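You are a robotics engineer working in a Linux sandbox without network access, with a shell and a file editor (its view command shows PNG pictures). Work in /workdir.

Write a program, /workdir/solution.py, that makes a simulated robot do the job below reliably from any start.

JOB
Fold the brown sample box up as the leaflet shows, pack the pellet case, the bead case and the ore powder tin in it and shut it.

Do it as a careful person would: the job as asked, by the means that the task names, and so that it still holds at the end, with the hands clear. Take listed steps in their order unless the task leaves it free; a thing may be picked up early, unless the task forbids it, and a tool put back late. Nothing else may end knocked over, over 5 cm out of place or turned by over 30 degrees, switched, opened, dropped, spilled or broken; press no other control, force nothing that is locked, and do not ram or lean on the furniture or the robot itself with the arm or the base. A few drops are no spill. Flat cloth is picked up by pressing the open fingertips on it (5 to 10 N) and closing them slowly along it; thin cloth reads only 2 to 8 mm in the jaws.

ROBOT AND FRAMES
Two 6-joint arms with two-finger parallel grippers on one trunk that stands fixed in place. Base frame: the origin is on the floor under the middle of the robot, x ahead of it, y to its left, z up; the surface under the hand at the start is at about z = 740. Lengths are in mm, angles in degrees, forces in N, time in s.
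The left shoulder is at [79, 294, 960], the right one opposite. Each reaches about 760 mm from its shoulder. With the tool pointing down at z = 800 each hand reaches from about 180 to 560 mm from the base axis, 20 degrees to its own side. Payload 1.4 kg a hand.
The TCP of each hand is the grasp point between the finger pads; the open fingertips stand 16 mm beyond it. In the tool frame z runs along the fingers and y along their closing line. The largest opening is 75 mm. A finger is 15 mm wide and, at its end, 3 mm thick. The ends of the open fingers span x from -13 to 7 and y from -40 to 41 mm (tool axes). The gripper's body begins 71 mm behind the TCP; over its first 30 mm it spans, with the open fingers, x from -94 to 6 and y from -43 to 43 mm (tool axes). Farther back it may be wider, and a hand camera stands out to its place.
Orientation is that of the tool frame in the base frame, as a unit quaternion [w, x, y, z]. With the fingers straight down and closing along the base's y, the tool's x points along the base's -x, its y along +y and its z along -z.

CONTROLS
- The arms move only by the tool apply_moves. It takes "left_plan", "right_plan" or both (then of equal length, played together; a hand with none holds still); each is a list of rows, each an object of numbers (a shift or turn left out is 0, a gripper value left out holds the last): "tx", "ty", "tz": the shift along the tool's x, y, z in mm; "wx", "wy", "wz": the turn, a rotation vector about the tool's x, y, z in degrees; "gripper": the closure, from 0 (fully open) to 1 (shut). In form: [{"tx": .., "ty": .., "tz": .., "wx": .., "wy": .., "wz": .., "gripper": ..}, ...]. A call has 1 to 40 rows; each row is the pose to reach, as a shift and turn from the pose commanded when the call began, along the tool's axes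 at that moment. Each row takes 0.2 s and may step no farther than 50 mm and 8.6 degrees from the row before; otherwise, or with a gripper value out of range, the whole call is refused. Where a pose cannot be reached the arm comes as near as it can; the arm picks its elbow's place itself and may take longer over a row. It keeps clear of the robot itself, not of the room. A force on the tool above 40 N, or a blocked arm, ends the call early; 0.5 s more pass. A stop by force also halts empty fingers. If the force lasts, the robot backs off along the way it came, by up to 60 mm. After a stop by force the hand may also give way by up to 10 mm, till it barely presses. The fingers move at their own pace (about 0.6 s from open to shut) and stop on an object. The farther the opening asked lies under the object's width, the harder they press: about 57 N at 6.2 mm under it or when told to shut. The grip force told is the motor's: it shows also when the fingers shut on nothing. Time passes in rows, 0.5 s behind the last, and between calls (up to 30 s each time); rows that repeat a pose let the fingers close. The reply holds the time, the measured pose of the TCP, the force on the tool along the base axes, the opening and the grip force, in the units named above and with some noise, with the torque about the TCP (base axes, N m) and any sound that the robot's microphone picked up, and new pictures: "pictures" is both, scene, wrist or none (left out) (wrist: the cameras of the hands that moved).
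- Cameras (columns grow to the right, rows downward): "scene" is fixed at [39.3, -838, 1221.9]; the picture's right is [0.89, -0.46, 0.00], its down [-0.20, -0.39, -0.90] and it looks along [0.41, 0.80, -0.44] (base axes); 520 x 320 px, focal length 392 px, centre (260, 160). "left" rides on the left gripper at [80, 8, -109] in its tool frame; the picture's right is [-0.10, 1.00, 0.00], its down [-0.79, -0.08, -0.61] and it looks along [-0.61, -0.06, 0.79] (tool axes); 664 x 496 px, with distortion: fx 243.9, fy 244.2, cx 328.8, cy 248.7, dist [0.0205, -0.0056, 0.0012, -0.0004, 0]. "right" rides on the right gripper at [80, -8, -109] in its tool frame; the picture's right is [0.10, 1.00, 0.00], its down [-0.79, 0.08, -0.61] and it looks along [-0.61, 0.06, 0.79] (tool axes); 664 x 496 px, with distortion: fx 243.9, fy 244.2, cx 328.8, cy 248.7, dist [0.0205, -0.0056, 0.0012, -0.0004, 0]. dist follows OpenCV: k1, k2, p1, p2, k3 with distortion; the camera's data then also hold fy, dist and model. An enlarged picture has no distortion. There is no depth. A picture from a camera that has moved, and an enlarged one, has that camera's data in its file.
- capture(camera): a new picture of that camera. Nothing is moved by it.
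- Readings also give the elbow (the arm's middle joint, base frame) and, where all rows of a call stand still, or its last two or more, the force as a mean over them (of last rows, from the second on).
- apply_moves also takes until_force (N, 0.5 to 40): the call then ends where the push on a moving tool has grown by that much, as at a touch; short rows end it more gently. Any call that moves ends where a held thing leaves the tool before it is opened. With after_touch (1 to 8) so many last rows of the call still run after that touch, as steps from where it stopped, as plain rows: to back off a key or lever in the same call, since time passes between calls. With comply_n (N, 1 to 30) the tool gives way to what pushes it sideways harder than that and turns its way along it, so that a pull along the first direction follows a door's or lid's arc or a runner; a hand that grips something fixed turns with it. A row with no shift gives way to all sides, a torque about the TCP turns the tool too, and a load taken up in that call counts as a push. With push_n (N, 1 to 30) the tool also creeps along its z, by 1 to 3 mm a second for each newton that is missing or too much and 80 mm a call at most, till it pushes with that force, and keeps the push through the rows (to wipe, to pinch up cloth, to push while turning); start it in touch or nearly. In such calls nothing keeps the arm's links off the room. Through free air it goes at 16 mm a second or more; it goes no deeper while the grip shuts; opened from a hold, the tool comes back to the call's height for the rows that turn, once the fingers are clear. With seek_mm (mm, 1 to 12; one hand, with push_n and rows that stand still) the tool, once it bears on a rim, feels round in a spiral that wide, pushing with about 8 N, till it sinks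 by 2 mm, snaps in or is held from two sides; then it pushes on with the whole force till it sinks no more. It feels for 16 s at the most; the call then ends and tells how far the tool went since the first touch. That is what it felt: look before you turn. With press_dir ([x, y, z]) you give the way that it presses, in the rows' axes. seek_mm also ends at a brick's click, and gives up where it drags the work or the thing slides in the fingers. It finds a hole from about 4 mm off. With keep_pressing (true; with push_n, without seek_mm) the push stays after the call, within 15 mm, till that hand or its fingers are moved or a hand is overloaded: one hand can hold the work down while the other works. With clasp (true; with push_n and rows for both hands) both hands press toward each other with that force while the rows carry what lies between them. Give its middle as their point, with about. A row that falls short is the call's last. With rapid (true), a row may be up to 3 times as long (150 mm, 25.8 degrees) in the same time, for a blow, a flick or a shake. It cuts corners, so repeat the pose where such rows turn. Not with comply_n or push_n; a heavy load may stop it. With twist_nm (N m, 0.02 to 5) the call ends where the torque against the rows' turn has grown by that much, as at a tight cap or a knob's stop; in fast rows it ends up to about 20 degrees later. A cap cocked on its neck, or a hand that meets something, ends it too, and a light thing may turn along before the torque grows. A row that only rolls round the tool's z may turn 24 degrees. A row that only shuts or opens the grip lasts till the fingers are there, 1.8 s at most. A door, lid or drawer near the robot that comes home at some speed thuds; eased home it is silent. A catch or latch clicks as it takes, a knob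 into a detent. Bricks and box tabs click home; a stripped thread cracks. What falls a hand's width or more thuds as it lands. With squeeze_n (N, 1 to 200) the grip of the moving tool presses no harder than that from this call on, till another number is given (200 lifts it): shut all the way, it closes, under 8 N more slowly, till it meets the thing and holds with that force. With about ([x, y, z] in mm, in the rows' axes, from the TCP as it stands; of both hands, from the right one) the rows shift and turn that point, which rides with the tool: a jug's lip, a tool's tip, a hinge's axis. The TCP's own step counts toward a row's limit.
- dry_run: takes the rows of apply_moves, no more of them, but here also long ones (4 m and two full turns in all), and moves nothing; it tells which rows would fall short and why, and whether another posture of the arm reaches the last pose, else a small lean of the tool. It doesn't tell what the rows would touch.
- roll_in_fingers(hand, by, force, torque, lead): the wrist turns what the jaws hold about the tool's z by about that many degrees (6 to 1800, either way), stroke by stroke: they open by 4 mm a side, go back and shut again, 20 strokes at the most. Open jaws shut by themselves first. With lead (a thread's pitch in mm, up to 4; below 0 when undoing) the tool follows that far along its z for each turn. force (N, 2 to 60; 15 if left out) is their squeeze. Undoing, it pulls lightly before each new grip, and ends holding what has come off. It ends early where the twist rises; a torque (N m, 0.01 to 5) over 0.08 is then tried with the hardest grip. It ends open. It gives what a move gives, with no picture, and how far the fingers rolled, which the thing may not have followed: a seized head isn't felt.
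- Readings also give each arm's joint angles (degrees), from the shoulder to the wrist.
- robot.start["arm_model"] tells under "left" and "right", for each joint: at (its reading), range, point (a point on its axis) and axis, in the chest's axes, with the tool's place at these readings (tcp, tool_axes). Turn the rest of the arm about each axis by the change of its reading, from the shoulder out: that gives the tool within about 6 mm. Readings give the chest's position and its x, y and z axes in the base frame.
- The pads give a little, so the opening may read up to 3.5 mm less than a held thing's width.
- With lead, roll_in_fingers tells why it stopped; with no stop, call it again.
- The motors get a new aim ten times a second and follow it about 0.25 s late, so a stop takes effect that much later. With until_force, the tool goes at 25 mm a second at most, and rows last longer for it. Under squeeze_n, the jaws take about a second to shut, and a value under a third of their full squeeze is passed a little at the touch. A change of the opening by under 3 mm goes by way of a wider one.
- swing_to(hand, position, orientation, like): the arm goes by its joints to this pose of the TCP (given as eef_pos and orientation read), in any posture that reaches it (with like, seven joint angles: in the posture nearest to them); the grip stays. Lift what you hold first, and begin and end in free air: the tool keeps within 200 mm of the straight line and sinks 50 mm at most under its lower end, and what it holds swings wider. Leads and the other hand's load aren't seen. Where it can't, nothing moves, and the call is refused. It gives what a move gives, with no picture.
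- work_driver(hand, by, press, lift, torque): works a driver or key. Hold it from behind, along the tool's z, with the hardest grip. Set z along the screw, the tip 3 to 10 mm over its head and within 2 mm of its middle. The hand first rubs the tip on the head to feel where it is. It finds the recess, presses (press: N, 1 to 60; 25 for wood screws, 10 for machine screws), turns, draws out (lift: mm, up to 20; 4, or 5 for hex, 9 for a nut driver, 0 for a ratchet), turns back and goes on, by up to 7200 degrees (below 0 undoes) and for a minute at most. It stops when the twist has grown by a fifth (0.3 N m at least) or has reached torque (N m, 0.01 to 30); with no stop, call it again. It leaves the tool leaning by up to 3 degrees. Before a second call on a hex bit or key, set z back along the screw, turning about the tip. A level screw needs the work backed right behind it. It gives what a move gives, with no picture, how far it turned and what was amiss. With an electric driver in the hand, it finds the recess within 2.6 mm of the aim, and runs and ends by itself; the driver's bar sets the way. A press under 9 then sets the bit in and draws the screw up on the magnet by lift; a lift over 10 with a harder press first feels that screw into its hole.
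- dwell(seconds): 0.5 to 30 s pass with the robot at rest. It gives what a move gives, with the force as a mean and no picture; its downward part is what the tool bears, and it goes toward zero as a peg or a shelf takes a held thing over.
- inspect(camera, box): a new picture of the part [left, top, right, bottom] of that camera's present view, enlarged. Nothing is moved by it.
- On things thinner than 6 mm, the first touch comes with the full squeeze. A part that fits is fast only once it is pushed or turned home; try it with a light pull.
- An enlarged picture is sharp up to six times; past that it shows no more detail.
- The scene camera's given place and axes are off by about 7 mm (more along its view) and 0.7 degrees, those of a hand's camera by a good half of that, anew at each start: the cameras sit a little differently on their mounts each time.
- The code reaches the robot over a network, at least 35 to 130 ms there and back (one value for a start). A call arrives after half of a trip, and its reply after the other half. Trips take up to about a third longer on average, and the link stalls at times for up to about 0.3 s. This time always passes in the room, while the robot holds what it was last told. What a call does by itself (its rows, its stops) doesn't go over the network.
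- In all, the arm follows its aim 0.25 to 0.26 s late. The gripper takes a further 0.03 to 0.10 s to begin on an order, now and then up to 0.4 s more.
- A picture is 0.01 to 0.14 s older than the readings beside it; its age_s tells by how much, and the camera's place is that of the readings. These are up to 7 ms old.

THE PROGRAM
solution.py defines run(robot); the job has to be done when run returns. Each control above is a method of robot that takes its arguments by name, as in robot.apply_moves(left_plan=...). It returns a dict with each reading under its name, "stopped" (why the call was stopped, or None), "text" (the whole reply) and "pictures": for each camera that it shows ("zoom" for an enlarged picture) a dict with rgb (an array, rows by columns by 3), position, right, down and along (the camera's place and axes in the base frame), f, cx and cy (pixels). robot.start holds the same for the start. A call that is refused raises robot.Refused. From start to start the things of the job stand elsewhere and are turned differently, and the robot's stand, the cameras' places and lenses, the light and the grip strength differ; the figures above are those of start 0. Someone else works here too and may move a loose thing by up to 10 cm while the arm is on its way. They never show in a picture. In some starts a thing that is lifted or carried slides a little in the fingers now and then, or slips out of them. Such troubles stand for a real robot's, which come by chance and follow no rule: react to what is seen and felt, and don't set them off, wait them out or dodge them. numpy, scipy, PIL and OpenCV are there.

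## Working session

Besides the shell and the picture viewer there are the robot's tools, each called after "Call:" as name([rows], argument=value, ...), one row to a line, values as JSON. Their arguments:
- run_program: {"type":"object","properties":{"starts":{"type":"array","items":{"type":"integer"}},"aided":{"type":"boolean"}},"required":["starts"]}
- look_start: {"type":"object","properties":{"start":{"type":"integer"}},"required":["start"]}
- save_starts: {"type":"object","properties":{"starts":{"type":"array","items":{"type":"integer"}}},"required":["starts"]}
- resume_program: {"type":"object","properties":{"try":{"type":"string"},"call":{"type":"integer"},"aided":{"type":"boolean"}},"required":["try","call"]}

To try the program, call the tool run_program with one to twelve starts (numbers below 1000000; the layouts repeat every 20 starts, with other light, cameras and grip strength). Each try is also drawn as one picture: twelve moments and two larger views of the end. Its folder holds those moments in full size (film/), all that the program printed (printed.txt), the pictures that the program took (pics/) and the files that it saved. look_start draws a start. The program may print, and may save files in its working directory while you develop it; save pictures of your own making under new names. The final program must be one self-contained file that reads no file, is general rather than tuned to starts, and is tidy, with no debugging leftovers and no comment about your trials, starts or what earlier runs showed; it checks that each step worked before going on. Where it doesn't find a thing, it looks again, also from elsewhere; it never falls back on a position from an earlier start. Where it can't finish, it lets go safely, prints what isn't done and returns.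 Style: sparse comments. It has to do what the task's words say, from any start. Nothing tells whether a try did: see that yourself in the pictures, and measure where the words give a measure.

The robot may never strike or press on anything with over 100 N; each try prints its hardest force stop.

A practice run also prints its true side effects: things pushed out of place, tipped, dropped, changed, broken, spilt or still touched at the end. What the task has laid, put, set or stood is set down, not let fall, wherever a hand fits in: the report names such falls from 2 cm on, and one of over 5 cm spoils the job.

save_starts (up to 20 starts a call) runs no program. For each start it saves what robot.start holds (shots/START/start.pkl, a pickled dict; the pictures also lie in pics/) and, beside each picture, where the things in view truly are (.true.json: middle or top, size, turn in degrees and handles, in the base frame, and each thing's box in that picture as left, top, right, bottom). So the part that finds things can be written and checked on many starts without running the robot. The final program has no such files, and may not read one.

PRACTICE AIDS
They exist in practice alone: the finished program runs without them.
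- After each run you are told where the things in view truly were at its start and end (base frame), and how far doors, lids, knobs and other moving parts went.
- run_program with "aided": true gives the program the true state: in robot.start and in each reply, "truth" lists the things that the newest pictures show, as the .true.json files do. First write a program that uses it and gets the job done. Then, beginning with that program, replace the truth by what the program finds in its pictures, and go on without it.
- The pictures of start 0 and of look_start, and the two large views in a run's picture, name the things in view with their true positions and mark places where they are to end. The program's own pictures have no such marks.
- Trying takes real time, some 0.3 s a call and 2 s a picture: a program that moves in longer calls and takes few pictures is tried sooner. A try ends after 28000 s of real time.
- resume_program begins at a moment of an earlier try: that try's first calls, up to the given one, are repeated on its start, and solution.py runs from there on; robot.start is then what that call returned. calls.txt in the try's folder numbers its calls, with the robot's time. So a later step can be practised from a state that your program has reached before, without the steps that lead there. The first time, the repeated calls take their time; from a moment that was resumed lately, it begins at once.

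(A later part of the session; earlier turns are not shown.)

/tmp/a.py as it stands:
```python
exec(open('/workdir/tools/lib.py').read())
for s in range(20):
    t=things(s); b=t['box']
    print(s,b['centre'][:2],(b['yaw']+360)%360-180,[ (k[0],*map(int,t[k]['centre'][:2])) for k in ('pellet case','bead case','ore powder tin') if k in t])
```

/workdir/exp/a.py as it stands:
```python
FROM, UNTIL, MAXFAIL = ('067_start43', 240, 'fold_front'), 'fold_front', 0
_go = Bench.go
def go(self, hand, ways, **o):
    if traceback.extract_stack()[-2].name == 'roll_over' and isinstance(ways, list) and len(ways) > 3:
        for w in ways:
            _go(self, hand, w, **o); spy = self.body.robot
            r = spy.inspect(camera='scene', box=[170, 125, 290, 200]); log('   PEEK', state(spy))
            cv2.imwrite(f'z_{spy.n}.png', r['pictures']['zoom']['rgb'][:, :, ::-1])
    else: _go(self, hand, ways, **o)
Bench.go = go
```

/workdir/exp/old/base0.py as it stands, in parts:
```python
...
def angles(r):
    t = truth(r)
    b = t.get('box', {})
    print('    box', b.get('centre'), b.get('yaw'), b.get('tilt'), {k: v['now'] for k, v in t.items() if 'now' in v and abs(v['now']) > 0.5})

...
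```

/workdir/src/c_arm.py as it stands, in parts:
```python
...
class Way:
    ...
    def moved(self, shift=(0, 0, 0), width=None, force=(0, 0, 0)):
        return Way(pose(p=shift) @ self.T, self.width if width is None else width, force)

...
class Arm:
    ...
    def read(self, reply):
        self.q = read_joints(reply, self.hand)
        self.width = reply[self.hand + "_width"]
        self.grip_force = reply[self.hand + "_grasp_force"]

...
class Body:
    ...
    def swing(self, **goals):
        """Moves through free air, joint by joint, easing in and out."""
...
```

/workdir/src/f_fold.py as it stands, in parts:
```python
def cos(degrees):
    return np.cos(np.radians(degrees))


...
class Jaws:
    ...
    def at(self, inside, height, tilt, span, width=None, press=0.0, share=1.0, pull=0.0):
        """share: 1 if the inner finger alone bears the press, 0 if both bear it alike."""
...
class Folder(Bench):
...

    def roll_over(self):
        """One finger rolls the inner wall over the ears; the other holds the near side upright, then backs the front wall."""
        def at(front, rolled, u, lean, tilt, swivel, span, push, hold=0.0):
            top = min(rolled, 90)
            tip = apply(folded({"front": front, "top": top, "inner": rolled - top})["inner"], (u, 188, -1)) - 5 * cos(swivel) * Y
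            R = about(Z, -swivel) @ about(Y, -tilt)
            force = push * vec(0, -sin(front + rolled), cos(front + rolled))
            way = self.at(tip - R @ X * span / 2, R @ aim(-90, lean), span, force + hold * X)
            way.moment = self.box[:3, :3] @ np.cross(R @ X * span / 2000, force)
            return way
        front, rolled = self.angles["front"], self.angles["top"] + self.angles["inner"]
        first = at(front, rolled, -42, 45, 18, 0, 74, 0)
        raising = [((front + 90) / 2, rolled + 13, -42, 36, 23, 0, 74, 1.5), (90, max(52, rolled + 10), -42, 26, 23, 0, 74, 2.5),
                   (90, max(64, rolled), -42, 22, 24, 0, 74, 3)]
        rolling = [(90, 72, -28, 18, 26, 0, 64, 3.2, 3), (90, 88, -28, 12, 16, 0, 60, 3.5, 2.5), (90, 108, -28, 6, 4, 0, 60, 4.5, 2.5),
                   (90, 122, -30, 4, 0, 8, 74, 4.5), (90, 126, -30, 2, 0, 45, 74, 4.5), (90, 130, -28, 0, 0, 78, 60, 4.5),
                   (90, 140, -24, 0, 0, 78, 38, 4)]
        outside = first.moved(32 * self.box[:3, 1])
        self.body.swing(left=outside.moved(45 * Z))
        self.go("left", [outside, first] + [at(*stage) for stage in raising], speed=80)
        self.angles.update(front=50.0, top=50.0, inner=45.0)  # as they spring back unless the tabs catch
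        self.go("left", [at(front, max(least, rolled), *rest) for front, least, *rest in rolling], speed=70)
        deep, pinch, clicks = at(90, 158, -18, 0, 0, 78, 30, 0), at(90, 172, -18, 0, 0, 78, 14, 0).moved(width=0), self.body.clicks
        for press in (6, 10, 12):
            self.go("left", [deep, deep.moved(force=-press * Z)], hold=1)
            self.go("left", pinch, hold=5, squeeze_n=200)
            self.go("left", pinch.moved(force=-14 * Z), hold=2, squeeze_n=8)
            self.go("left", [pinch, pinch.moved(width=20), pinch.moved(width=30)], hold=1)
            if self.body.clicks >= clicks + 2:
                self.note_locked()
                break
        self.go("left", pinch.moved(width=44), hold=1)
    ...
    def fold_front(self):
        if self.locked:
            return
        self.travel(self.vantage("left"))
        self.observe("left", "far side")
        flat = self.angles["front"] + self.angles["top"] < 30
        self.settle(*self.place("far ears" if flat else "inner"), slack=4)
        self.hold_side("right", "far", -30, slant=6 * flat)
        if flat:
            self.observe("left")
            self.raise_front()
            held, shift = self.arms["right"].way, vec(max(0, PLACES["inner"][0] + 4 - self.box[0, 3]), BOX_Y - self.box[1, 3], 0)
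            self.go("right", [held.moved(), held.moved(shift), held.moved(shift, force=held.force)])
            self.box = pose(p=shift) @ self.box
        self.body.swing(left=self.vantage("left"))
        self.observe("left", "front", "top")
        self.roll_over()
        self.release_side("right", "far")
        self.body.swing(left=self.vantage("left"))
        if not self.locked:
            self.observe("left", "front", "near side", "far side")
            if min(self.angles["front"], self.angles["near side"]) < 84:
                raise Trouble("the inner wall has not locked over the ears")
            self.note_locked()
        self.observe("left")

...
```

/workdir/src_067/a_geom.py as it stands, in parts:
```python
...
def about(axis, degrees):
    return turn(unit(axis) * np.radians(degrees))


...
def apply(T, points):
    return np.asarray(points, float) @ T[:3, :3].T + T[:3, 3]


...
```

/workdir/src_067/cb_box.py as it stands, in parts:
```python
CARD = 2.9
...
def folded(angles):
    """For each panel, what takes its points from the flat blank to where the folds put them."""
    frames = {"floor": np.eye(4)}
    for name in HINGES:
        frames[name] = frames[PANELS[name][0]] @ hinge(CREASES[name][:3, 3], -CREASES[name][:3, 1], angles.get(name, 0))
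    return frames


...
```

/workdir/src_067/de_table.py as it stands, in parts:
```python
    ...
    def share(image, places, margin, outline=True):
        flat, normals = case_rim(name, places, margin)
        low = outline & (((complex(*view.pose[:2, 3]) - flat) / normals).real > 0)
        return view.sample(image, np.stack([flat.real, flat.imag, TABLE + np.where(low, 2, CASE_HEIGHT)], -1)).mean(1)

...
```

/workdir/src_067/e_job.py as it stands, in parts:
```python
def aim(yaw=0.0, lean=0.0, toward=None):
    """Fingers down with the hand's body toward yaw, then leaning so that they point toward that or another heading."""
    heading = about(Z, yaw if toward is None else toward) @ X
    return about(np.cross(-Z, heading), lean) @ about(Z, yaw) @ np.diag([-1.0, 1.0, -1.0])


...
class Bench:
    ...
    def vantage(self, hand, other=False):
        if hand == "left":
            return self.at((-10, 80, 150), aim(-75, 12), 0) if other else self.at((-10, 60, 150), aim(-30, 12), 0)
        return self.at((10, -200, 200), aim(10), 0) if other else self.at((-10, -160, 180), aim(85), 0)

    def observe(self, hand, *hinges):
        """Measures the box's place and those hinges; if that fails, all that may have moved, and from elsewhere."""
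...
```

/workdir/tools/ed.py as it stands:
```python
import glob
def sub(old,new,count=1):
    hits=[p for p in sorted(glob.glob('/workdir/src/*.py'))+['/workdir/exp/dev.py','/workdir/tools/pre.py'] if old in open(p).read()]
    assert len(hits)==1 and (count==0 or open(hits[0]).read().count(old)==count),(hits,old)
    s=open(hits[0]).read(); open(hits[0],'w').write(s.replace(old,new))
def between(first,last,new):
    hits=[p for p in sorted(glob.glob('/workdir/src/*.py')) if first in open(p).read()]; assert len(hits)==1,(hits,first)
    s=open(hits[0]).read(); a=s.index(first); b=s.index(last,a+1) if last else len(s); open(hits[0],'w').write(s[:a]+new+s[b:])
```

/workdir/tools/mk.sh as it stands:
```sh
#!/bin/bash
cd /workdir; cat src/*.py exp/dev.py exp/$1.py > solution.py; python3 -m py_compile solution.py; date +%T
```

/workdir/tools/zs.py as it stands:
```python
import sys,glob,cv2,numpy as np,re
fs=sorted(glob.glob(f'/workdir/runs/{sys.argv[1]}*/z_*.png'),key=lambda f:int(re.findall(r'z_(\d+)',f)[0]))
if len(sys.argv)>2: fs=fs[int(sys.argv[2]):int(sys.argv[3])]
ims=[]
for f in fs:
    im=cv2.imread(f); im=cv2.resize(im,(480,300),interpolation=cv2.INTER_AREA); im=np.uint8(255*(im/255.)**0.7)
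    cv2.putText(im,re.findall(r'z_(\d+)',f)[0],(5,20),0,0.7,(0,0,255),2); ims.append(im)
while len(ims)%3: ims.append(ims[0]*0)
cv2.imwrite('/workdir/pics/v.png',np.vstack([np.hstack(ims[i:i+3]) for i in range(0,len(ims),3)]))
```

```bash
cd /workdir && PYTHONPATH=tools python3 - <<'E'
from ed import *
between('''        def at(front, rolled, u, lean''','''        for press in (6, 10, 12):''','''        def at(turned, u, lean, tilt, swivel, span, push, hold=0.0):
            """turned: the inner wall's angle from the table, which the creases share."""
            strain = max(0, turned - rest)
            front = min(90, front_rest + 0.6 * strain)
            rolled = rest + strain - front
            frames = folded({"front": front, "top": min(rolled, 90), "inner": max(0, rolled - 90)})
            tip = apply(frames["inner"], (u, 188, -1)) - 5 * cos(swivel) * Y
            R, force = about(Z, -swivel) @ about(Y, -tilt), min(push, strain / 15) * frames["inner"][:3, 2]
            way = self.at(tip - R @ X * span / 2, R @ aim(-90, lean), span, force + hold * X)
            way.moment = self.box[:3, :3] @ np.cross(R @ X * span / 2000, force)
            return way
        front_rest, rest = self.angles["front"], self.angles["front"] + self.angles["top"] + self.angles["inner"]
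        u = min(-42, -30 - 35 * cos(self.angles["near side"]))
        raising = [(rest, u, 45, 18, 0, 74, 0), ((rest + 136) / 2, u, 36, 23, 0, 74, 1.5), (142, u, 26, 23, 0, 74, 2.5),
                   (154, u, 22, 24, 0, 74, 3)]
        rolling = [(162, -28, 18, 26, 0, 64, 3.2, 3), (178, -28, 12, 16, 0, 60, 3.5, 2.5), (198, -28, 6, 4, 0, 60, 4.5, 2.5),
                   (212, -30, 4, 0, 8, 74, 4.5), (216, -30, 2, 0, 45, 74, 4.5), (220, -28, 0, 0, 78, 60, 4.5),
                   (230, -24, 0, 0, 78, 38, 4)]
        outside = at(*raising[0]).moved(32 * self.box[:3, 1])
        self.body.swing(left=outside.moved(45 * Z))
        self.go("left", [outside] + [at(*stage) for stage in raising], speed=80)
        self.angles.update(front=50.0, top=42.0, inner=25.0)  # as they spring back unless the tabs catch
        self.go("left", [at(*stage) for stage in rolling], speed=70)
        deep, pinch, clicks = at(248, -18, 0, 0, 78, 30, 0), at(262, -18, 0, 0, 78, 14, 0).moved(width=0), self.body.clicks
''')
sub('''        self.observe("left", "front", "top")
''','''        self.observe("left", "front", "inner" if self.angles["inner"] > 10 else "top")
''')
E
sed -i 's/box=\[170, 125, 290, 200\]/box=[125, 125, 245, 200]/' exp/a.py
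cat >> exp/a.py <<'E'
_ff = Folder.fold_front
def fold_front(self):
    if not self.attempt: self.angles.update(top=42., inner=25.)
    _ff(self)
Folder.fold_front = fold_front
E
tools/mk.sh a
```

```text
09:29:33
```

Call:
resume_program(try="067_start43", call=240, aided=true)

```text
start 43: the program ran to its end; ended at 527 s after 55 calls; force stops 0; side effects: none; picture: runs/069_start43/film.png
truly, at the start (base frame, mm): brown sample box middle [512.0, -112.0, 741.0], turned 178.0 degrees; pellet case middle [517.0, 240.0, 749.0], turned 109.0 degrees; brown sample box inside top [512.0, -113.0, 743.0], turned 178.0 degrees; bead case middle [412.0, 196.0, 749.0], turned 153.0 degrees; ore powder tin middle [668.0, 239.0, 749.0], turned 126.0 degrees; brown sample box right side middle [402.0, -108.0, 741.0], turned to -0.0 degrees (shut 90.0, open 0.0); brown sample box right back ear middle [398.0, -223.0, 741.0], turned to 0.0 degrees (shut 90.0, open 0.0); brown sample box right front ear middle [405.0, 7.0, 741.0], turned to -0.0 degrees (shut 90.0, open 0.0); brown sample box inner wall middle [518.0, 63.0, 741.0], turned to -0.0 degrees (shut 90.0, open 0.0); brown sample box back wall middle [508.0, -227.0, 741.0], turned to -0.0 degrees (shut 90.0, open 0.0); brown sample box wall top middle [517.0, 34.0, 741.0], turned to -0.0 degrees (shut 90.0, open 0.0); brown sample box right lid wing middle [405.0, -338.0, 741.0], turned to 0.0 degrees (shut 90.0, open 0.0); brown sample box front wall middle [516.0, 4.0, 741.0], turned to -0.0 degrees (shut 90.0, open 0.0); brown sample box lid middle [505.0, -338.0, 741.0], turned to 0.0 degrees (shut 90.0, open 0.0); brown sample box left side middle [623.0, -115.0, 741.0], turned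 to -0.0 degrees (shut 90.0, open 0.0); brown sample box left back ear middle [619.0, -230.0, 741.0], turned to 0.0 degrees (shut 90.0, open 0.0)
truly, at the end (base frame, mm): brown sample box middle [382.0, -71.0, 741.0], turned -178.0 degrees; pellet case middle [517.0, 240.0, 749.0], turned 109.0 degrees; brown sample box inside top [382.0, -72.0, 743.0], turned -178.0 degrees; bead case middle [412.0, 196.0, 749.0], turned 153.0 degrees; ore powder tin middle [668.0, 239.0, 749.0], turned 126.0 degrees; brown sample box left side middle [473.0, -67.0, 767.0], turned to 73.9 degrees (shut 90.0, open 0.0); brown sample box left back ear middle [451.0, -164.0, 775.0], turned to 69.1 degrees (shut 90.0, open 0.0); brown sample box inner wall middle [378.0, 31.0, 806.0], turned to 33.7 degrees (shut 90.0, open 0.0); brown sample box wall top middle [377.0, 51.0, 786.0], turned to 54.4 degrees (shut 90.0, open 0.0); brown sample box right front ear middle [312.0, 20.0, 776.0], turned to 75.8 degrees (shut 90.0, open 0.0); brown sample box left front ear middle [442.0, 24.0, 775.0], turned to 77.3 degrees (shut 90.0, open 0.0); brown sample box back wall middle [386.0, -186.0, 742.0], turned to 0.0 degrees (shut 90.0, open 0.0); brown sample box front wall middle [378.0, 35.0, 762.0], turned to 50.3 degrees (shut 90.0, open 0.0); brown sample box right side middle [289.0, -74.0, 767.0], turned to 70.1 degrees (shut 90.0, open 0.0); brown sample box right back ear middle [320.0, -160.0, 776.0], turned to 87.9 degrees (shut 90.0, open 0.0); brown sample box left lid wing middle [491.0, -296.0, 742.0], turned to 0.5 degrees (shut 90.0, open 0.0)
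truly, parts that move: brown sample box right side turns from 90 (shut) to 0 (open) degrees: -0 at the start, -0 to 90.7 on the way, 70.1 at the end; brown sample box right back ear turns from 90 (shut) to 0 (open) degrees: 0 at the start, 0 to 88 on the way, 87.9 at the end; brown sample box right front ear turns from 90 (shut) to 0 (open) degrees: -0 at the start, -0 to 97.4 on the way, 75.8 at the end; brown sample box inner wall turns from 90 (shut) to 0 (open) degrees: -0 at the start, -0 to 62.5 on the way, 33.7 at the end; brown sample box back wall turns from 90 (shut) to 0 (open) degrees: -0 at the start, -0 to 0.1 on the way, 0 at the end; brown sample box wall top turns from 90 (shut) to 0 (open) degrees: -0 at the start, -0 to 73 on the way, 54.4 at the end; brown sample box right lid wing turns from 90 (shut) to 0 (open) degrees: 0 at the start, 0 to 0 on the way, 0 at the end; brown sample box front wall turns from 90 (shut) to 0 (open) degrees: -0 at the start, -0 to 65.7 on the way, 50.3 at the end
```

```bash
cd /workdir && grep -E "roll_over|PEEK|fold_front:" runs/069_start43/all.txt | cut -c1-130 | head -32; python3 tools/zs.py 069 1 10
```

```text
#243 t456 fold_front:1340 l [393.3 -88.6   0.4] e [ 14.3 -16.6  -2.6]  s0.91 d1.2 top=42(54) inner=25(34) FS=74(74) FBE=87(69)
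#248 t463 fold_front:1350 l [-10.4  57.  148.4] e [-0.4 -3.  -1.6] r0 F [0. 0. 0.] w 0.0 g 46 ft [ 1. -2. -0.]
#250 t464 fold_front:1351 l [395.4 -87.4   0.4] e [ 15.4 -16.4  -2.6]  s0.96 d1.2 front=50(50) top=41(54) inner=47(34) FBE=87(69)
#251 t470 roll_over:1316 l [-77.6 116.8 108.8] e [-0.4 -0.8  1.2] r0 F [-0.  0.  1.] w 74.1 g 0 ft [ 2. -2. -0.]
#252 t471 roll_over:1317 l [-78.3 118.4  62.3] e [-1.1  0.9 -0.3] r0 F [ 1. -2. -3.] w 74.1 g 0 ft [0. 1. 2.]
   PEEK box 380,-71,3 t0 front=50 top=54 inner=34 FS=90 FFE=87 FBE=69 NS=70 NFE=76 NBE=88
#254 t473 roll_over:1317 l [-77.7  89.9  61.9] e [-0.5  4.3 -0.7] r0 F [ 3. -5. -9.] w 74.1 g 0 ft [-1.  1.  1.]
   PEEK box 380,-71,3 t0 front=52 top=57 inner=34 FS=90 FFE=87 FBE=69 NS=70 NFE=76 NBE=88
#256 t474 roll_over:1317 l [-75.8  87.6  60.4] e [0.2 2.1 0.9] r1 F [-0.  0. -1.] w 74.1 g 0 ft [-0.  3.  1.]
   PEEK box 380,-71,3 t0 front=52 top=56 inner=34 FS=90 FFE=87 FBE=69 NS=70 NFE=76 NBE=88
#258 t475 roll_over:1317 l [-75.6  82.9  60.2] e [0.5 0.1 1.3] r0 F [-0.  0.  0.] w 74.1 g 0 ft [-1.  1.  0.]
   PEEK box 380,-71,3 t0 front=56 top=58 inner=34 FS=90 FFE=88 FBE=69 NS=70 NFE=78 NBE=88
#260 t476 roll_over:1317 l [-75.1  70.9  57.3] e [ 0.7 -1.2  2.5] r1 F [-0.  0.  0.] w 74.1 g 0 ft [-3.  4.  2.]
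   PEEK box 380,-71,3 t0 front=66 top=57 inner=34 FS=90 FFE=88 FBE=69 NS=69 NFE=93 NBE=88
#262 t477 roll_over:1319 l [-56.1  64.1  53.8] e [ 0.7 -1.4  1.3] r0 F [ 3. -0. -2.] w 64.2 g 1 ft [-6.  5.  3.]
   PEEK box 381,-71,3 t0 front=63 top=64 inner=38 FS=90 FFE=88 FBE=69 NS=90 NFE=88 NBE=88
#264 t478 roll_over:1319 l [-58.   62.1  47.8] e [-1.2  7.8 -2.1] r2 F [ 2. -1. -4.] w 60.3 g 0 ft [-5.  5.  2.]
   PEEK box 381,-71,3 t0 front=62 top=73 inner=43 FS=90 FFE=88 FBE=69 NS=90 NFE=88 NBE=88
#266 t480 roll_over:1319 l [-57.5  60.7  52.7] e [ 0.4 16.6  9.6] r4 F [  1.  -1. -10.] w 60.0 g 0 ft [-6.  4.  7.]
   PEEK box 381,-71,3 t0 front=62 top=68 inner=49 FS=90 FFE=88 FBE=69 NS=90 NFE=88 NBE=88
#268 t481 roll_over:1319 l [-62.6  67.2  53.9] e [ 4.1 18.4 18. ] r5 F [ -2.   1. -11.] w 74.0 g 0 ft [-3.  3. 11.]
   PEEK box 381,-71,2 t0 front=62 top=65 inner=52 FS=90 FFE=88 FBE=69 NS=90 NFE=88 NBE=88
#270 t483 roll_over:1319 l [-51.7  87.3  55.3] e [ 4.5 14.7 21.7] r4 F [  0.   2. -13.] w 73.8 g 0 ft [-1. -2. 10.]
   PEEK box 381,-71,2 t0 front=63 top=62 inner=55 FS=90 FFE=89 FBE=69 NS=90 NFE=89 NBE=88
#272 t485 roll_over:1319 l [-31.7  91.   55.8] e [ 2.5 11.2 24.5] r6 F [  2.   2. -13.] w 59.5 g 0 ft [-4.  2. 14.]
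   PEEK box 381,-71,2 t0 front=64 top=56 inner=62 FS=90 FFE=90 FBE=69 NS=90 NFE=90 NBE=88
#274 t486 roll_over:1319 l [-30.1  84.5  55.5] e [-2.2 10.9 29.4] r6 F [  3.   2. -13.] w 37.5 g 0 ft [-6.  1. 15.]
   PEEK box 381,-70,2 t0 front=63 top=61 inner=58 FS=90 FFE=89 FBE=69 NS=90 NFE=90 NBE=88
#276 t488 roll_over:1322 l [-29.5  79.4  55.3] e [-8.4 -0.5 36.2] r5 F [  5.   1. -25.] w 29.8 g 1 ft [-9.  3. 25.]
#277 t490 roll_over:1323 l [-25.5  73.8  55.7] e [-6.1 -7.4 39.7] r5 F [  6.   1. -21.] w 0.0 g 45 ft [-7.  1. 20.]
#278 t492 roll_over:1324 l [-28.1  77.6  50.5] e [-8.7 -3.5 34.4] r5 F [  5.   1. -32.] w 0.0 g 45 ft [-7.  1. 31.]
#279 t494 roll_over:1325 l [-20.   60.9  56.9] e [ -0.5 -20.3  40.8] r6 F [  5.   2. -19.] w 30.1 g 0 ft [-7.  1. 19.]
```

View /workdir/pics/v.png

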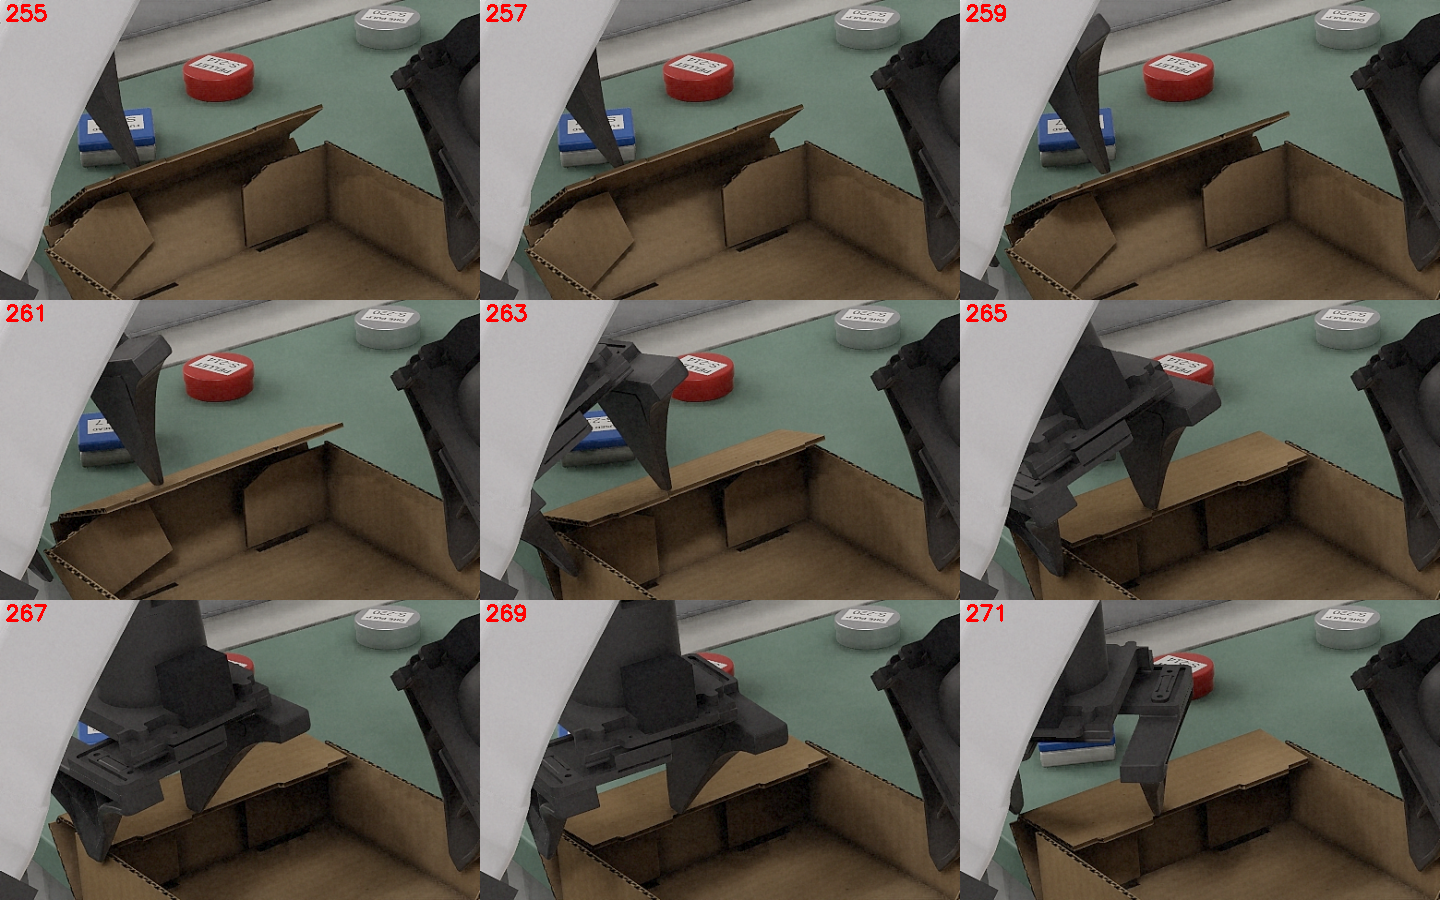

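```bash
cd /workdir && PYTHONPATH=tools python3 - <<'E'
from ed import *
sub('front_rest + 0.6 * strain)','front_rest + (0.6 + 0.2 * curled) * strain)')
sub('''(u, 188, -1)) - 5 * cos(swivel) * Y
            R, force = about(Z, -swivel) @ about(Y, -tilt), min(push, strain / 15) * frames["inner"][:3, 2]
''','''(u, 188 - 7 * curled, -1)) - 5 * cos(swivel) * Y
            R = about(Z, -swivel) @ about(Y, -tilt)
            force = min(push, strain / 12) * (frames["inner"][:3, 2] - 0.8 * curled * cos(swivel) * Y)
''')
sub('''        u = min(-42, -30 - 35''','''        curled = np.interp(rest, (85, 130), (0, 1))  # a wall that lies level has to be dragged as well as pushed
        u = min(-42, -30 - 35''')
E
tools/mk.sh a
```

```text
09:33:18
```

Call:
resume_program(try="067_start43", call=240, aided=true)

```text
start 43: the program ran to its end; ended at 527 s after 55 calls; force stops 0; side effects: none; picture: runs/070_start43/film.png
truly, at the start (base frame, mm): brown sample box middle [512.0, -112.0, 741.0], turned 178.0 degrees; pellet case middle [517.0, 240.0, 749.0], turned 109.0 degrees; brown sample box inside top [512.0, -113.0, 743.0], turned 178.0 degrees; bead case middle [412.0, 196.0, 749.0], turned 153.0 degrees; ore powder tin middle [668.0, 239.0, 749.0], turned 126.0 degrees; brown sample box right side middle [402.0, -108.0, 741.0], turned to -0.0 degrees (shut 90.0, open 0.0); brown sample box right back ear middle [398.0, -223.0, 741.0], turned to 0.0 degrees (shut 90.0, open 0.0); brown sample box right front ear middle [405.0, 7.0, 741.0], turned to -0.0 degrees (shut 90.0, open 0.0); brown sample box inner wall middle [518.0, 63.0, 741.0], turned to -0.0 degrees (shut 90.0, open 0.0); brown sample box back wall middle [508.0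, -227.0, 741.0], turned to -0.0 degrees (shut 90.0, open 0.0); brown sample box wall top middle [517.0, 34.0, 741.0], turned to -0.0 degrees (shut 90.0, open 0.0); brown sample box right lid wing middle [405.0, -338.0, 741.0], turned to 0.0 degrees (shut 90.0, open 0.0); brown sample box front wall middle [516.0, 4.0, 741.0], turned to -0.0 degrees (shut 90.0, open 0.0); brown sample box lid middle [505.0, -338.0, 741.0], turned to 0.0 degrees (shut 90.0, open 0.0); brown sample box left side middle [623.0, -115.0, 741.0], turned to -0.0 degrees (shut 90.0, open 0.0); brown sample box left back ear middle [619.0, -230.0, 741.0], turned to 0.0 degrees (shut 90.0, open 0.0)
truly, at the end (base frame, mm): brown sample box middle [387.0, -75.0, 742.0], turned -178.0 degrees; pellet case middle [517.0, 240.0, 749.0], turned 109.0 degrees; brown sample box inside top [387.0, -77.0, 743.0], turned -178.0 degrees; bead case middle [412.0, 196.0, 749.0], turned 153.0 degrees; ore powder tin middle [668.0, 239.0, 749.0], turned 126.0 degrees; brown sample box left side middle [478.0, -72.0, 767.0], turned to 73.9 degrees (shut 90.0, open 0.0); brown sample box left back ear middle [455.0, -169.0, 775.0], turned to 69.2 degrees (shut 90.0, open 0.0); brown sample box inner wall middle [382.0, 52.0, 805.0], turned to 24.8 degrees (shut 90.0, open 0.0); brown sample box right front ear middle [313.0, 16.0, 778.0], turned to 75.7 degrees (shut 90.0, open 0.0); brown sample box left front ear middle [447.0, 19.0, 775.0], turned to 77.3 degrees (shut 90.0, open 0.0); brown sample box wall top middle [382.0, 58.0, 776.0], turned to 42.5 degrees (shut 90.0, open 0.0); brown sample box back wall middle [391.0, -191.0, 742.0], turned to -0.0 degrees (shut 90.0, open 0.0); brown sample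 box front wall middle [383.0, 36.0, 757.0], turned to 36.1 degrees (shut 90.0, open 0.0); brown sample box right side middle [291.0, -78.0, 765.0], turned to 63.0 degrees (shut 90.0, open 0.0); brown sample box right back ear middle [320.0, -164.0, 778.0], turned to 87.7 degrees (shut 90.0, open 0.0); brown sample box left lid wing middle [495.0, -301.0, 742.0], turned to 0.6 degrees (shut 90.0, open 0.0)
truly, parts that move: brown sample box right side turns from 90 (shut) to 0 (open) degrees: -0 at the start, -0 to 89.3 on the way, 63 at the end; brown sample box right back ear turns from 90 (shut) to 0 (open) degrees: 0 at the start, 0 to 88 on the way, 87.7 at the end; brown sample box right front ear turns from 90 (shut) to 0 (open) degrees: -0 at the start, -0 to 98.5 on the way, 75.7 at the end; brown sample box inner wall turns from 90 (shut) to 0 (open) degrees: -0 at the start, -0 to 41.1 on the way, 24.8 at the end; brown sample box back wall turns from 90 (shut) to 0 (open) degrees: -0 at the start, -0 to 0.9 on the way, -0 at the end; brown sample box wall top turns from 90 (shut) to 0 (open) degrees: -0 at the start, -0 to 70.6 on the way, 42.5 at the end; brown sample box right lid wing turns from 90 (shut) to 0 (open) degrees: 0 at the start, 0 to 0 on the way, 0 at the end; brown sample box front wall turns from 90 (shut) to 0 (open) degrees: -0 at the start, -0 to 70.5 on the way, 36.1 at the end
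```

```bash
cd /workdir && grep -E "roll_over|PEEK|fold_front:" runs/070_start43/all.txt | cut -c1-130 | sed -n 8,40p
```

```text
   PEEK box 379,-71,3 t0 front=53 top=56 inner=34 FS=90 FFE=88 FBE=69 NS=70 NFE=76 NBE=88
#256 t474 roll_over:1319 l [-76.1  93.4  55.9] e [-0.   2.   0.8] r0 F [ 1. -1. -2.] w 74.1 g 0 ft [-1.  2.  1.]
   PEEK box 379,-71,3 t0 front=53 top=56 inner=34 FS=90 FFE=88 FBE=69 NS=70 NFE=76 NBE=88
#258 t475 roll_over:1319 l [-76.2  87.5  55.8] e [-0.2 -0.2  0.8] r0 F [-0.  0.  1.] w 74.1 g 0 ft [-1.  3.  0.]
   PEEK box 379,-71,3 t0 front=58 top=58 inner=34 FS=90 FFE=88 FBE=69 NS=70 NFE=80 NBE=88
#260 t476 roll_over:1319 l [-76.6  72.1  54. ] e [-0.8 -3.5  1.2] r1 F [-1. -0.  1.] w 74.1 g 0 ft [-2.  4.  2.]
   PEEK box 379,-71,3 t0 front=70 top=56 inner=34 FS=90 FFE=88 FBE=69 NS=69 NFE=98 NBE=88
#262 t477 roll_over:1321 l [-57.   60.4  53.4] e [-0.3 -7.5  1.7] r2 F [ 2. -1.  0.] w 64.3 g 0 ft [-4.  4.  1.]
   PEEK box 379,-71,3 t0 front=67 top=63 inner=37 FS=90 FFE=88 FBE=69 NS=89 NFE=88 NBE=88
#264 t478 roll_over:1321 l [-58.9  46.7  47.7] e [-2.  -7.1 -2.7] r2 F [ 2. -1. -3.] w 60.4 g 0 ft [-3.  4. -1.]
   PEEK box 379,-71,3 t0 front=70 top=71 inner=41 FS=90 FFE=88 FBE=69 NS=89 NFE=88 NBE=88
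#266 t479 roll_over:1321 l [-58.4  36.6  38. ] e [ -0.5 -10.2  -7. ] r2 F [ 1. -1. -0.] w 60.4 g 0 ft [-5.  3.  1.]
   PEEK box 379,-71,3 t0 front=51 top=54 inner=34 FS=90 FFE=87 FBE=69 NS=86 NFE=84 NBE=88
#268 t480 roll_over:1321 l [-72.3  47.6  31.9] e [-5.7 -7.1 -7.7] r2 F [-0.  0. -1.] w 74.4 g 0 ft [-1.  2.  0.]
   PEEK box 379,-71,3 t0 front=51 top=54 inner=34 FS=90 FFE=87 FBE=69 NS=70 NFE=76 NBE=88
#270 t483 roll_over:1321 l [-63.3  81.7  27.3] e [ -7.1   3.4 -10.4] r2 F [ 0.  0. -0.] w 74.4 g 0 ft [ 2. -2. -2.]
   PEEK box 379,-70,3 t0 front=51 top=54 inner=34 FS=90 FFE=87 FBE=69 NS=70 NFE=76 NBE=88
#272 t485 roll_over:1321 l [-66.2 100.2  18.3] e [-32.   15.  -17.5] r8 F [4. 2. 0.] w 60.3 g 0 ft [-5. -1.  0.]
   PEEK box 385,-65,-1 t0 front=33 top=54 inner=34 FS=91 FFE=87 FBE=69 NS=70 NFE=76 NBE=88
#274 t486 roll_over:1321 l [-69.9 107.9  17.3] e [-41.9  29.8 -14.2] r11 F [ 5.  1. -1.] w 38.5 g 1 ft [-7.  2.  1.]
   PEEK box 386,-66,-1 t0 front=34 top=54 inner=34 FS=90 FFE=86 FBE=69 NS=64 NFE=76 NBE=88
#276 t488 roll_over:1324 l [-66.7 104.8  12.9] e [-45.6  22.3 -12.8] r11 F [ 6. -1. -7.] w 30.8 g 2 ft [-7.  3.  5.]
#277 t490 roll_over:1325 l [-54.6  79.2  15. ] e [-35.2  -3.   -8. ] r5 F [ 5.  2. -2.] w 8.2 g 58 ft [-14.   7.   4.]
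#278 t492 roll_over:1326 l [-53.7  82.5  15.4] e [-34.2   0.4  -7.6] r6 F [  4.   2. -16.] w 10.2 g 12 ft [-7.  0. 16.]
#279 t494 roll_over:1327 l [-45.9  84.1  16.9] e [-26.5   2.   -6.1] r5 F [ 4.  1. -2.] w 30.4 g 0 ft [-6.  1.  0.]
#280 t496 roll_over:1324 l [-43.9  86.1  14.1] e [-22.8   3.6 -11.6] r5 F [ 2.  1. -7.] w 30.4 g 0 ft [-3. -1.  3.]
#281 t498 roll_over:1325 l [-47.6  81.9  14. ] e [-28.1  -0.3  -9. ] r4 F [ 4.  1. -1.] w 9.8 g 59 ft [-12.   6.   3.]
#282 t500 roll_over:1326 l [-46.9  85.7  12.5] e [-27.5   3.5 -10.5] r5 F [  3.   1. -14.] w 11.7 g 11 ft [-5.  0. 14.]
#283 t503 roll_over:1327 l [-41.9  84.8  13.4] e [-22.5   2.6  -9.6] r5 F [3. 0. 1.] w 29.8 g 1 ft [-6.  2.  1.]
#284 t504 roll_over:1324 l [-40.5  87.2   9.9] e [-19.4   4.6 -15.7] r5 F [ 1.  1. -6.] w 29.8 g 0 ft [-1. -1.  3.]
#285 t507 roll_over:1325 l [-55.5  71.   10.3] e [-36.  -11.2 -12.7] r7 F [6. 4. 4.] w 3.1 g 58 ft [-9.  6.  1.]
#286 t509 roll_over:1326 l [-55.1  75.    8.1] e [-35.6  -7.2 -14.9] r7 F [  4.   2. -11.] w 6.1 g 9 ft [-6.  3. 13.]
#287 t511 roll_over:1327 l [-25.5  81.6  15. ] e [-6.  -0.6 -8. ] r4 F [1. 0. 1.] w 30.3 g 0 ft [-2.  0. -0.]
```

```bash
cd /workdir && PYTHONPATH=tools python3 - <<'E'
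from ed import *
old=open('src_067/f_fold.py').read()
a=old.index('        def at(front, rolled, u, lean'); b=old.index('        for press in (6, 10, 12):')
between('''        def at(turned, u, lean''','''        for press in (6, 10, 12):''',old[a:b])
sub('self.angles.update(front=50.0, top=50.0, inner=45.0)','self.angles.update(front=50.0, top=42.0, inner=25.0)')
sub('''        first = at(front, rolled, -42, 45, 18, 0, 74, 0)
        raising = [((front + 90) / 2, rolled + 13, -42, 36, 23, 0, 74, 1.5), (90, max(52, rolled + 10), -42, 26, 23, 0, 74, 2.5),
                   (90, max(64, rolled), -42, 22, 24, 0, 74, 3)]
''','''        u = min(-42, -30 - 35 * cos(self.angles["near side"]))
        first = at(front, rolled, u, 45, 18, 0, 74, 0)
        raising = [((front + 90) / 2, rolled + 13, u, 36, 23, 0, 74, 1.5), (90, max(52, rolled + 15), u, 26, 23, 0, 74, 2.5),
                   (90, 64, u, 22, 24, 0, 74, 3)]
''')
sub('[at(front, max(least, rolled), *rest) for front, least, *rest in rolling]','[at(*stage) for stage in rolling]')
sub('''    def roll_over(self):''','''    def uncurl_front(self):
        """Strokes the front wall flat: one that has sprung back from a roll is too curled to be rolled again."""
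        stroke = [self.at((-15, v, z), aim(-75), 0) for v, z in ((62, 110), (62, 58), (115, 58), (150, 36), (175, 16), (188, CARD))]
        self.body.swing(left=stroke[0])
        self.go("left", stroke + [stroke[-1].moved(force=-5 * Z), stroke[-1], stroke[-1].moved(100 * Z)])
        self.angles.update(front=20.0, top=22.0, inner=18.0)

    def roll_over(self):''')
sub('''        self.body.swing(left=self.vantage("left"))
        self.observe("left", "front", "inner" if''','''        elif self.angles["inner"] > 10:
            self.uncurl_front()
        self.body.swing(left=self.vantage("left"))
        self.observe("left", "front", "inner" if''')
E
tools/mk.sh a
```

```text
09:37:12
```

Call:
resume_program(try="067_start43", call=240, aided=true)

```text
start 43: the program ran to its end; ended at 543 s after 57 calls; force stops 0; side effects: none; picture: runs/071_start43/film.png
truly, at the start (base frame, mm): brown sample box middle [512.0, -112.0, 741.0], turned 178.0 degrees; pellet case middle [517.0, 240.0, 749.0], turned 109.0 degrees; brown sample box inside top [512.0, -113.0, 743.0], turned 178.0 degrees; bead case middle [412.0, 196.0, 749.0], turned 153.0 degrees; ore powder tin middle [668.0, 239.0, 749.0], turned 126.0 degrees; brown sample box right side middle [402.0, -108.0, 741.0], turned to -0.0 degrees (shut 90.0, open 0.0); brown sample box right back ear middle [398.0, -223.0, 741.0], turned to 0.0 degrees (shut 90.0, open 0.0); brown sample box right front ear middle [405.0, 7.0, 741.0], turned to -0.0 degrees (shut 90.0, open 0.0); brown sample box inner wall middle [518.0, 63.0, 741.0], turned to -0.0 degrees (shut 90.0, open 0.0); brown sample box back wall middle [508.0, -227.0, 741.0], turned to -0.0 degrees (shut 90.0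, open 0.0); brown sample box wall top middle [517.0, 34.0, 741.0], turned to -0.0 degrees (shut 90.0, open 0.0); brown sample box right lid wing middle [405.0, -338.0, 741.0], turned to 0.0 degrees (shut 90.0, open 0.0); brown sample box front wall middle [516.0, 4.0, 741.0], turned to -0.0 degrees (shut 90.0, open 0.0); brown sample box lid middle [505.0, -338.0, 741.0], turned to 0.0 degrees (shut 90.0, open 0.0); brown sample box left side middle [623.0, -115.0, 741.0], turned to -0.0 degrees (shut 90.0, open 0.0); brown sample box left back ear middle [619.0, -230.0, 741.0], turned to 0.0 degrees (shut 90.0, open 0.0)
truly, at the end (base frame, mm): brown sample box middle [385.0, -74.0, 741.0], turned -177.0 degrees; pellet case middle [517.0, 240.0, 749.0], turned 109.0 degrees; brown sample box inside top [385.0, -75.0, 743.0], turned -177.0 degrees; bead case middle [412.0, 196.0, 749.0], turned 153.0 degrees; ore powder tin middle [668.0, 239.0, 749.0], turned 126.0 degrees; brown sample box left side middle [476.0, -69.0, 767.0], turned to 73.9 degrees (shut 90.0, open 0.0); brown sample box left back ear middle [455.0, -167.0, 775.0], turned to 69.3 degrees (shut 90.0, open 0.0); brown sample box right front ear middle [314.0, 16.0, 776.0], turned to 75.7 degrees (shut 90.0, open 0.0); brown sample box left front ear middle [444.0, 21.0, 775.0], turned to 77.2 degrees (shut 90.0, open 0.0); brown sample box back wall middle [391.0, -189.0, 741.0], turned to 0.0 degrees (shut 90.0, open 0.0); brown sample box inner wall middle [377.0, 85.0, 778.0], turned to 29.6 degrees (shut 90.0, open 0.0); brown sample box front wall middle [379.0, 41.0, 747.0], turned to 11.0 degrees (shut 90.0, open 0.0); brown sample box wall top middle [378.0, 70.0, 754.0], turned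 to 21.3 degrees (shut 90.0, open 0.0); brown sample box right side middle [292.0, -78.0, 767.0], turned to 70.0 degrees (shut 90.0, open 0.0); brown sample box right back ear middle [324.0, -164.0, 776.0], turned to 87.6 degrees (shut 90.0, open 0.0); brown sample box left lid wing middle [496.0, -298.0, 742.0], turned to 0.4 degrees (shut 90.0, open 0.0)
truly, parts that move: brown sample box right side turns from 90 (shut) to 0 (open) degrees: -0 at the start, -0 to 88.6 on the way, 70 at the end; brown sample box right back ear turns from 90 (shut) to 0 (open) degrees: 0 at the start, 0 to 88 on the way, 87.6 at the end; brown sample box right front ear turns from 90 (shut) to 0 (open) degrees: -0 at the start, -0 to 94 on the way, 75.7 at the end; brown sample box inner wall turns from 90 (shut) to 0 (open) degrees: -0 at the start, -0 to 33.7 on the way, 29.6 at the end; brown sample box back wall turns from 90 (shut) to 0 (open) degrees: -0 at the start, -0 to 1.1 on the way, 0 at the end; brown sample box wall top turns from 90 (shut) to 0 (open) degrees: -0 at the start, -0 to 54.4 on the way, 21.3 at the end; brown sample box right lid wing turns from 90 (shut) to 0 (open) degrees: 0 at the start, 0 to 0 on the way, 0 at the end; brown sample box front wall turns from 90 (shut) to 0 (open) degrees: -0 at the start, -2.7 to 51.5 on the way, 11 at the end
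```

```bash
cd /workdir && grep -E "uncurl|roll_over|PEEK|fold_front:|PRINT" runs/071_start43/all.txt | cut -c1-130 | sed -n 2,38p
```

```text
#248 t466 uncurl_front:1298 l [-12.8  62.3 113.6] e [2.2 0.3 3.6] r1 F [-0.  0. -2.] w 0.0 g 46 ft [-0.  1. -1.]
#249 t473 uncurl_front:1299 l [-17.8 186.  100.2] e [-2.8 -2.  -2.7] r1 F [ 1. -0.  3.] w 0.0 g 45 ft [-0. -1. -2.]
#250 t476 fold_front:1357 l [-10.8  62.7 149.8] e [-0.8  2.7 -0.2] r0 F [0. 0. 1.] w 0.0 g 45 ft [-1.  3. -0.]
#252 t477 fold_front:1358 l [395.7 -85.4   0.3] e [ 14.7 -15.4  -1.7]  s0.96 d1.2 front=11(11) top=22(11) inner=9(22) FBE=87(69)
#253 t483 roll_over:1321 l [-76.9 202.1  74.2] e [ 0.3 -1.6 -0. ] r0 F [-2.  3.  6.] w 74.1 g 0 ft [ 1.  0. -0.]
#254 t484 roll_over:1322 l [-79.3 203.6  26.7] e [-2.1 -0.1 -2.5] r0 F [-1.  1.  3.] w 74.1 g 0 ft [ 0. -1.  2.]
   PEEK box 381,-70,2 t0 front=11 top=11 inner=22 FS=90 FFE=77 FBE=69 NS=70 NFE=76 NBE=88
#256 t485 roll_over:1322 l [-78.8 171.6  25.8] e [-1.7 -0.1 -3.4] r1 F [ 1. -0. -1.] w 74.1 g 0 ft [-2.  2.  2.]
   PEEK box 381,-70,2 t0 front=11 top=23 inner=30 FS=90 FFE=77 FBE=69 NS=70 NFE=76 NBE=88
#258 t487 roll_over:1322 l [-75.1 106.8  80.1] e [ 1.  -9.9  6.4] r2 F [-2.  3.  5.] w 74.1 g 0 ft [-0.  2. -2.]
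   PEEK box 381,-70,2 t0 front=12 top=22 inner=30 FS=90 FFE=78 FBE=69 NS=70 NFE=76 NBE=88
#260 t489 roll_over:1322 l [-81.8  44.9  66.2] e [-5.7 -5.1 -4. ] r2 F [-1.  1.  3.] w 74.1 g 0 ft [-0.  2.  1.]
   PEEK box 381,-70,2 t0 front=12 top=22 inner=30 FS=90 FFE=78 FBE=69 NS=70 NFE=76 NBE=88
#262 t490 roll_over:1322 l [-83.9  42.6  53.9] e [-8.1 -1.9 -7.9] r2 F [-1.  0.  1.] w 74.1 g 0 ft [-1.  4. -1.]
   PEEK box 381,-70,2 t0 front=12 top=22 inner=30 FS=90 FFE=78 FBE=69 NS=70 NFE=76 NBE=88
#264 t491 roll_over:1324 l [-59.   37.2  52.5] e [-2.3 -4.7 -4.5] r1 F [ 2.  1. -1.] w 64.2 g 0 ft [-4.  2.  2.]
   PEEK box 381,-70,2 t0 front=12 top=22 inner=30 FS=90 FFE=78 FBE=69 NS=89 NFE=76 NBE=88
#266 t492 roll_over:1324 l [-58.3  37.4  44.8] e [-1.5 -1.7 -5.7] r0 F [ 1.  0. -3.] w 60.3 g 1 ft [-3.  3.  1.]
   PEEK box 381,-70,2 t0 front=11 top=22 inner=30 FS=90 FFE=78 FBE=69 NS=88 NFE=76 NBE=88
#268 t493 roll_over:1324 l [-57.7  44.3  32.4] e [  0.2   4.3 -10.4] r1 F [ 1.  1. -2.] w 60.3 g 1 ft [-6.  4.  1.]
   PEEK box 381,-70,2 t0 front=11 top=22 inner=30 FS=90 FFE=78 FBE=69 NS=86 NFE=76 NBE=88
#270 t494 roll_over:1324 l [-75.6  66.6  25.3] e [ -9.   17.8 -10.7] r4 F [-0.  1. -1.] w 74.2 g 0 ft [-4.  3.  1.]
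   PEEK box 381,-70,2 t0 front=11 top=22 inner=30 FS=90 FFE=78 FBE=69 NS=70 NFE=76 NBE=88
#272 t496 roll_over:1324 l [-68.5  96.3  20. ] e [-12.4  23.7 -13.6] r6 F [0. 0. 0.] w 74.2 g 0 ft [ 0. -2. -0.]
   PEEK box 381,-70,2 t0 front=11 top=22 inner=30 FS=90 FFE=78 FBE=69 NS=70 NFE=76 NBE=88
#274 t498 roll_over:1324 l [-46.7 107.4  16.6] e [-12.4  27.6 -14.7] r8 F [ 0.  0. -1.] w 60.3 g 0 ft [ 0. -1.  1.]
   PEEK box 381,-70,2 t0 front=11 top=22 inner=30 FS=90 FFE=78 FBE=69 NS=70 NFE=76 NBE=88
#276 t500 roll_over:1324 l [-38.8  99.8  15.3] e [-10.8  26.2 -10.8] r8 F [ 0.  0. -0.] w 38.2 g 0 ft [-3.  2. -0.]
   PEEK box 381,-70,2 t0 front=11 top=22 inner=30 FS=90 FFE=78 FBE=69 NS=70 NFE=76 NBE=88
#278 t502 roll_over:1327 l [-30.7  84.2   5.3] e [ -9.6   4.3 -13.8] r5 F [ 1.  0. -4.] w 30.3 g 0 ft [0. 0. 2.]
#279 t503 roll_over:1328 l [-36.5  84.7   6. ] e [-17.    3.5 -10. ] r4 F [3. 1. 1.] w 2.4 g 59 ft [-5.  6.  4.]
#280 t505 roll_over:1329 l [-36.9  86.5   4.1] e [-17.4   5.3 -11.9] r4 F [  2.   1. -13.] w 4.3 g 10 ft [ 0.  2. 14.]
#281 t508 roll_over:1330 l [-24.7  85.2   6.1] e [ -5.3   4.  -10. ] r5 F [0. 0. 1.] w 30.4 g 0 ft [-1.  1. -0.]
#282 t510 roll_over:1327 l [-33.   84.3   4.5] e [-11.9   4.4 -14.6] r5 F [-0.  0. -2.] w 30.4 g 0 ft [0. 1. 2.]
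#283 t512 roll_over:1328 l [-35.1  82.6   6.3] e [-15.6   1.4  -9.7] r4 F [2. 1. 2.] w 2.1 g 59 ft [-3.  6.  2.]
#284 t514 roll_over:1329 l [-35.8  85.8   3.3] e [-16.3   4.6 -12.7] r4 F [  1.   1. -12.] w 4.0 g 10 ft [-1.  2. 14.]
#285 t516 roll_over:1330 l [-25.6  84.    7. ] e [-6.2  2.8 -9.1] r5 F [1. 0. 0.] w 30.1 g 0 ft [-1. -0. -0.]
```

```bash
cd /workdir && PYTHONPATH=tools python3 - <<'E'
from ed import *
between('    def uncurl_front(self):','    def roll_over(self):','')
sub('''        elif self.angles["inner"] > 10:
            self.uncurl_front()
''','')
between('''        rolling = [(90, 72, -28''','''        outside = first.moved''','''        rolling = [(90, 72, -28, 18, 26, 0, 64, 3.2, 3), (90, 88, -28, 12, 16, 0, 60, 3.5, 2.5), (90, 108, -28, 6, 4, 0, 60, 4.5, 2.5),
                   (90, 122, -30, 4, 0, 8, 74, 4.5), (90, 126, -30, 2, 0, 45, 74, 4.5), (90, 130, -28, 0, 0, 78, 60, 4.5)]
        if rolled > 45:  # creases too soft to pull the front wall up: lay the inner wall on the ears, then push from outside
            raising = [(145 - min(rolled, 90), min(rolled, 90), u, 26, 24, 0, 74, 1)]
            rolling = [(62, 100, -28, 18, 26, 0, 64, 2, 3), (60, 118, -28, 10, 18, 0, 60, 3, 2.5), (60, 118, -30, 4, 0, 8, 74, 3),
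                       (60, 118, -30, 2, 0, 45, 74, 3), (60, 118, -30, 0, 0, 78, 74, 3), (60, 118, -30, 0, 22, 78, 74, 3),
                       (86, 98, -28, 0, 20, 78, 56, 3), (90, 122, -28, 0, 6, 78, 46, 3.5)]
''')
sub('[at(*stage) for stage in rolling]','[at(*stage) for stage in rolling] + [at(90, 140, -24, 0, 0, 78, 38, 4)]')
E
sed -i 's/len(ways) > 3/len(ways) > 3 or len(o) == 1 and o.get("speed") == 80 and isinstance(ways, list) and hand == "left"/' exp/a.py; tools/mk.sh a
```

```text
09:41:27
```

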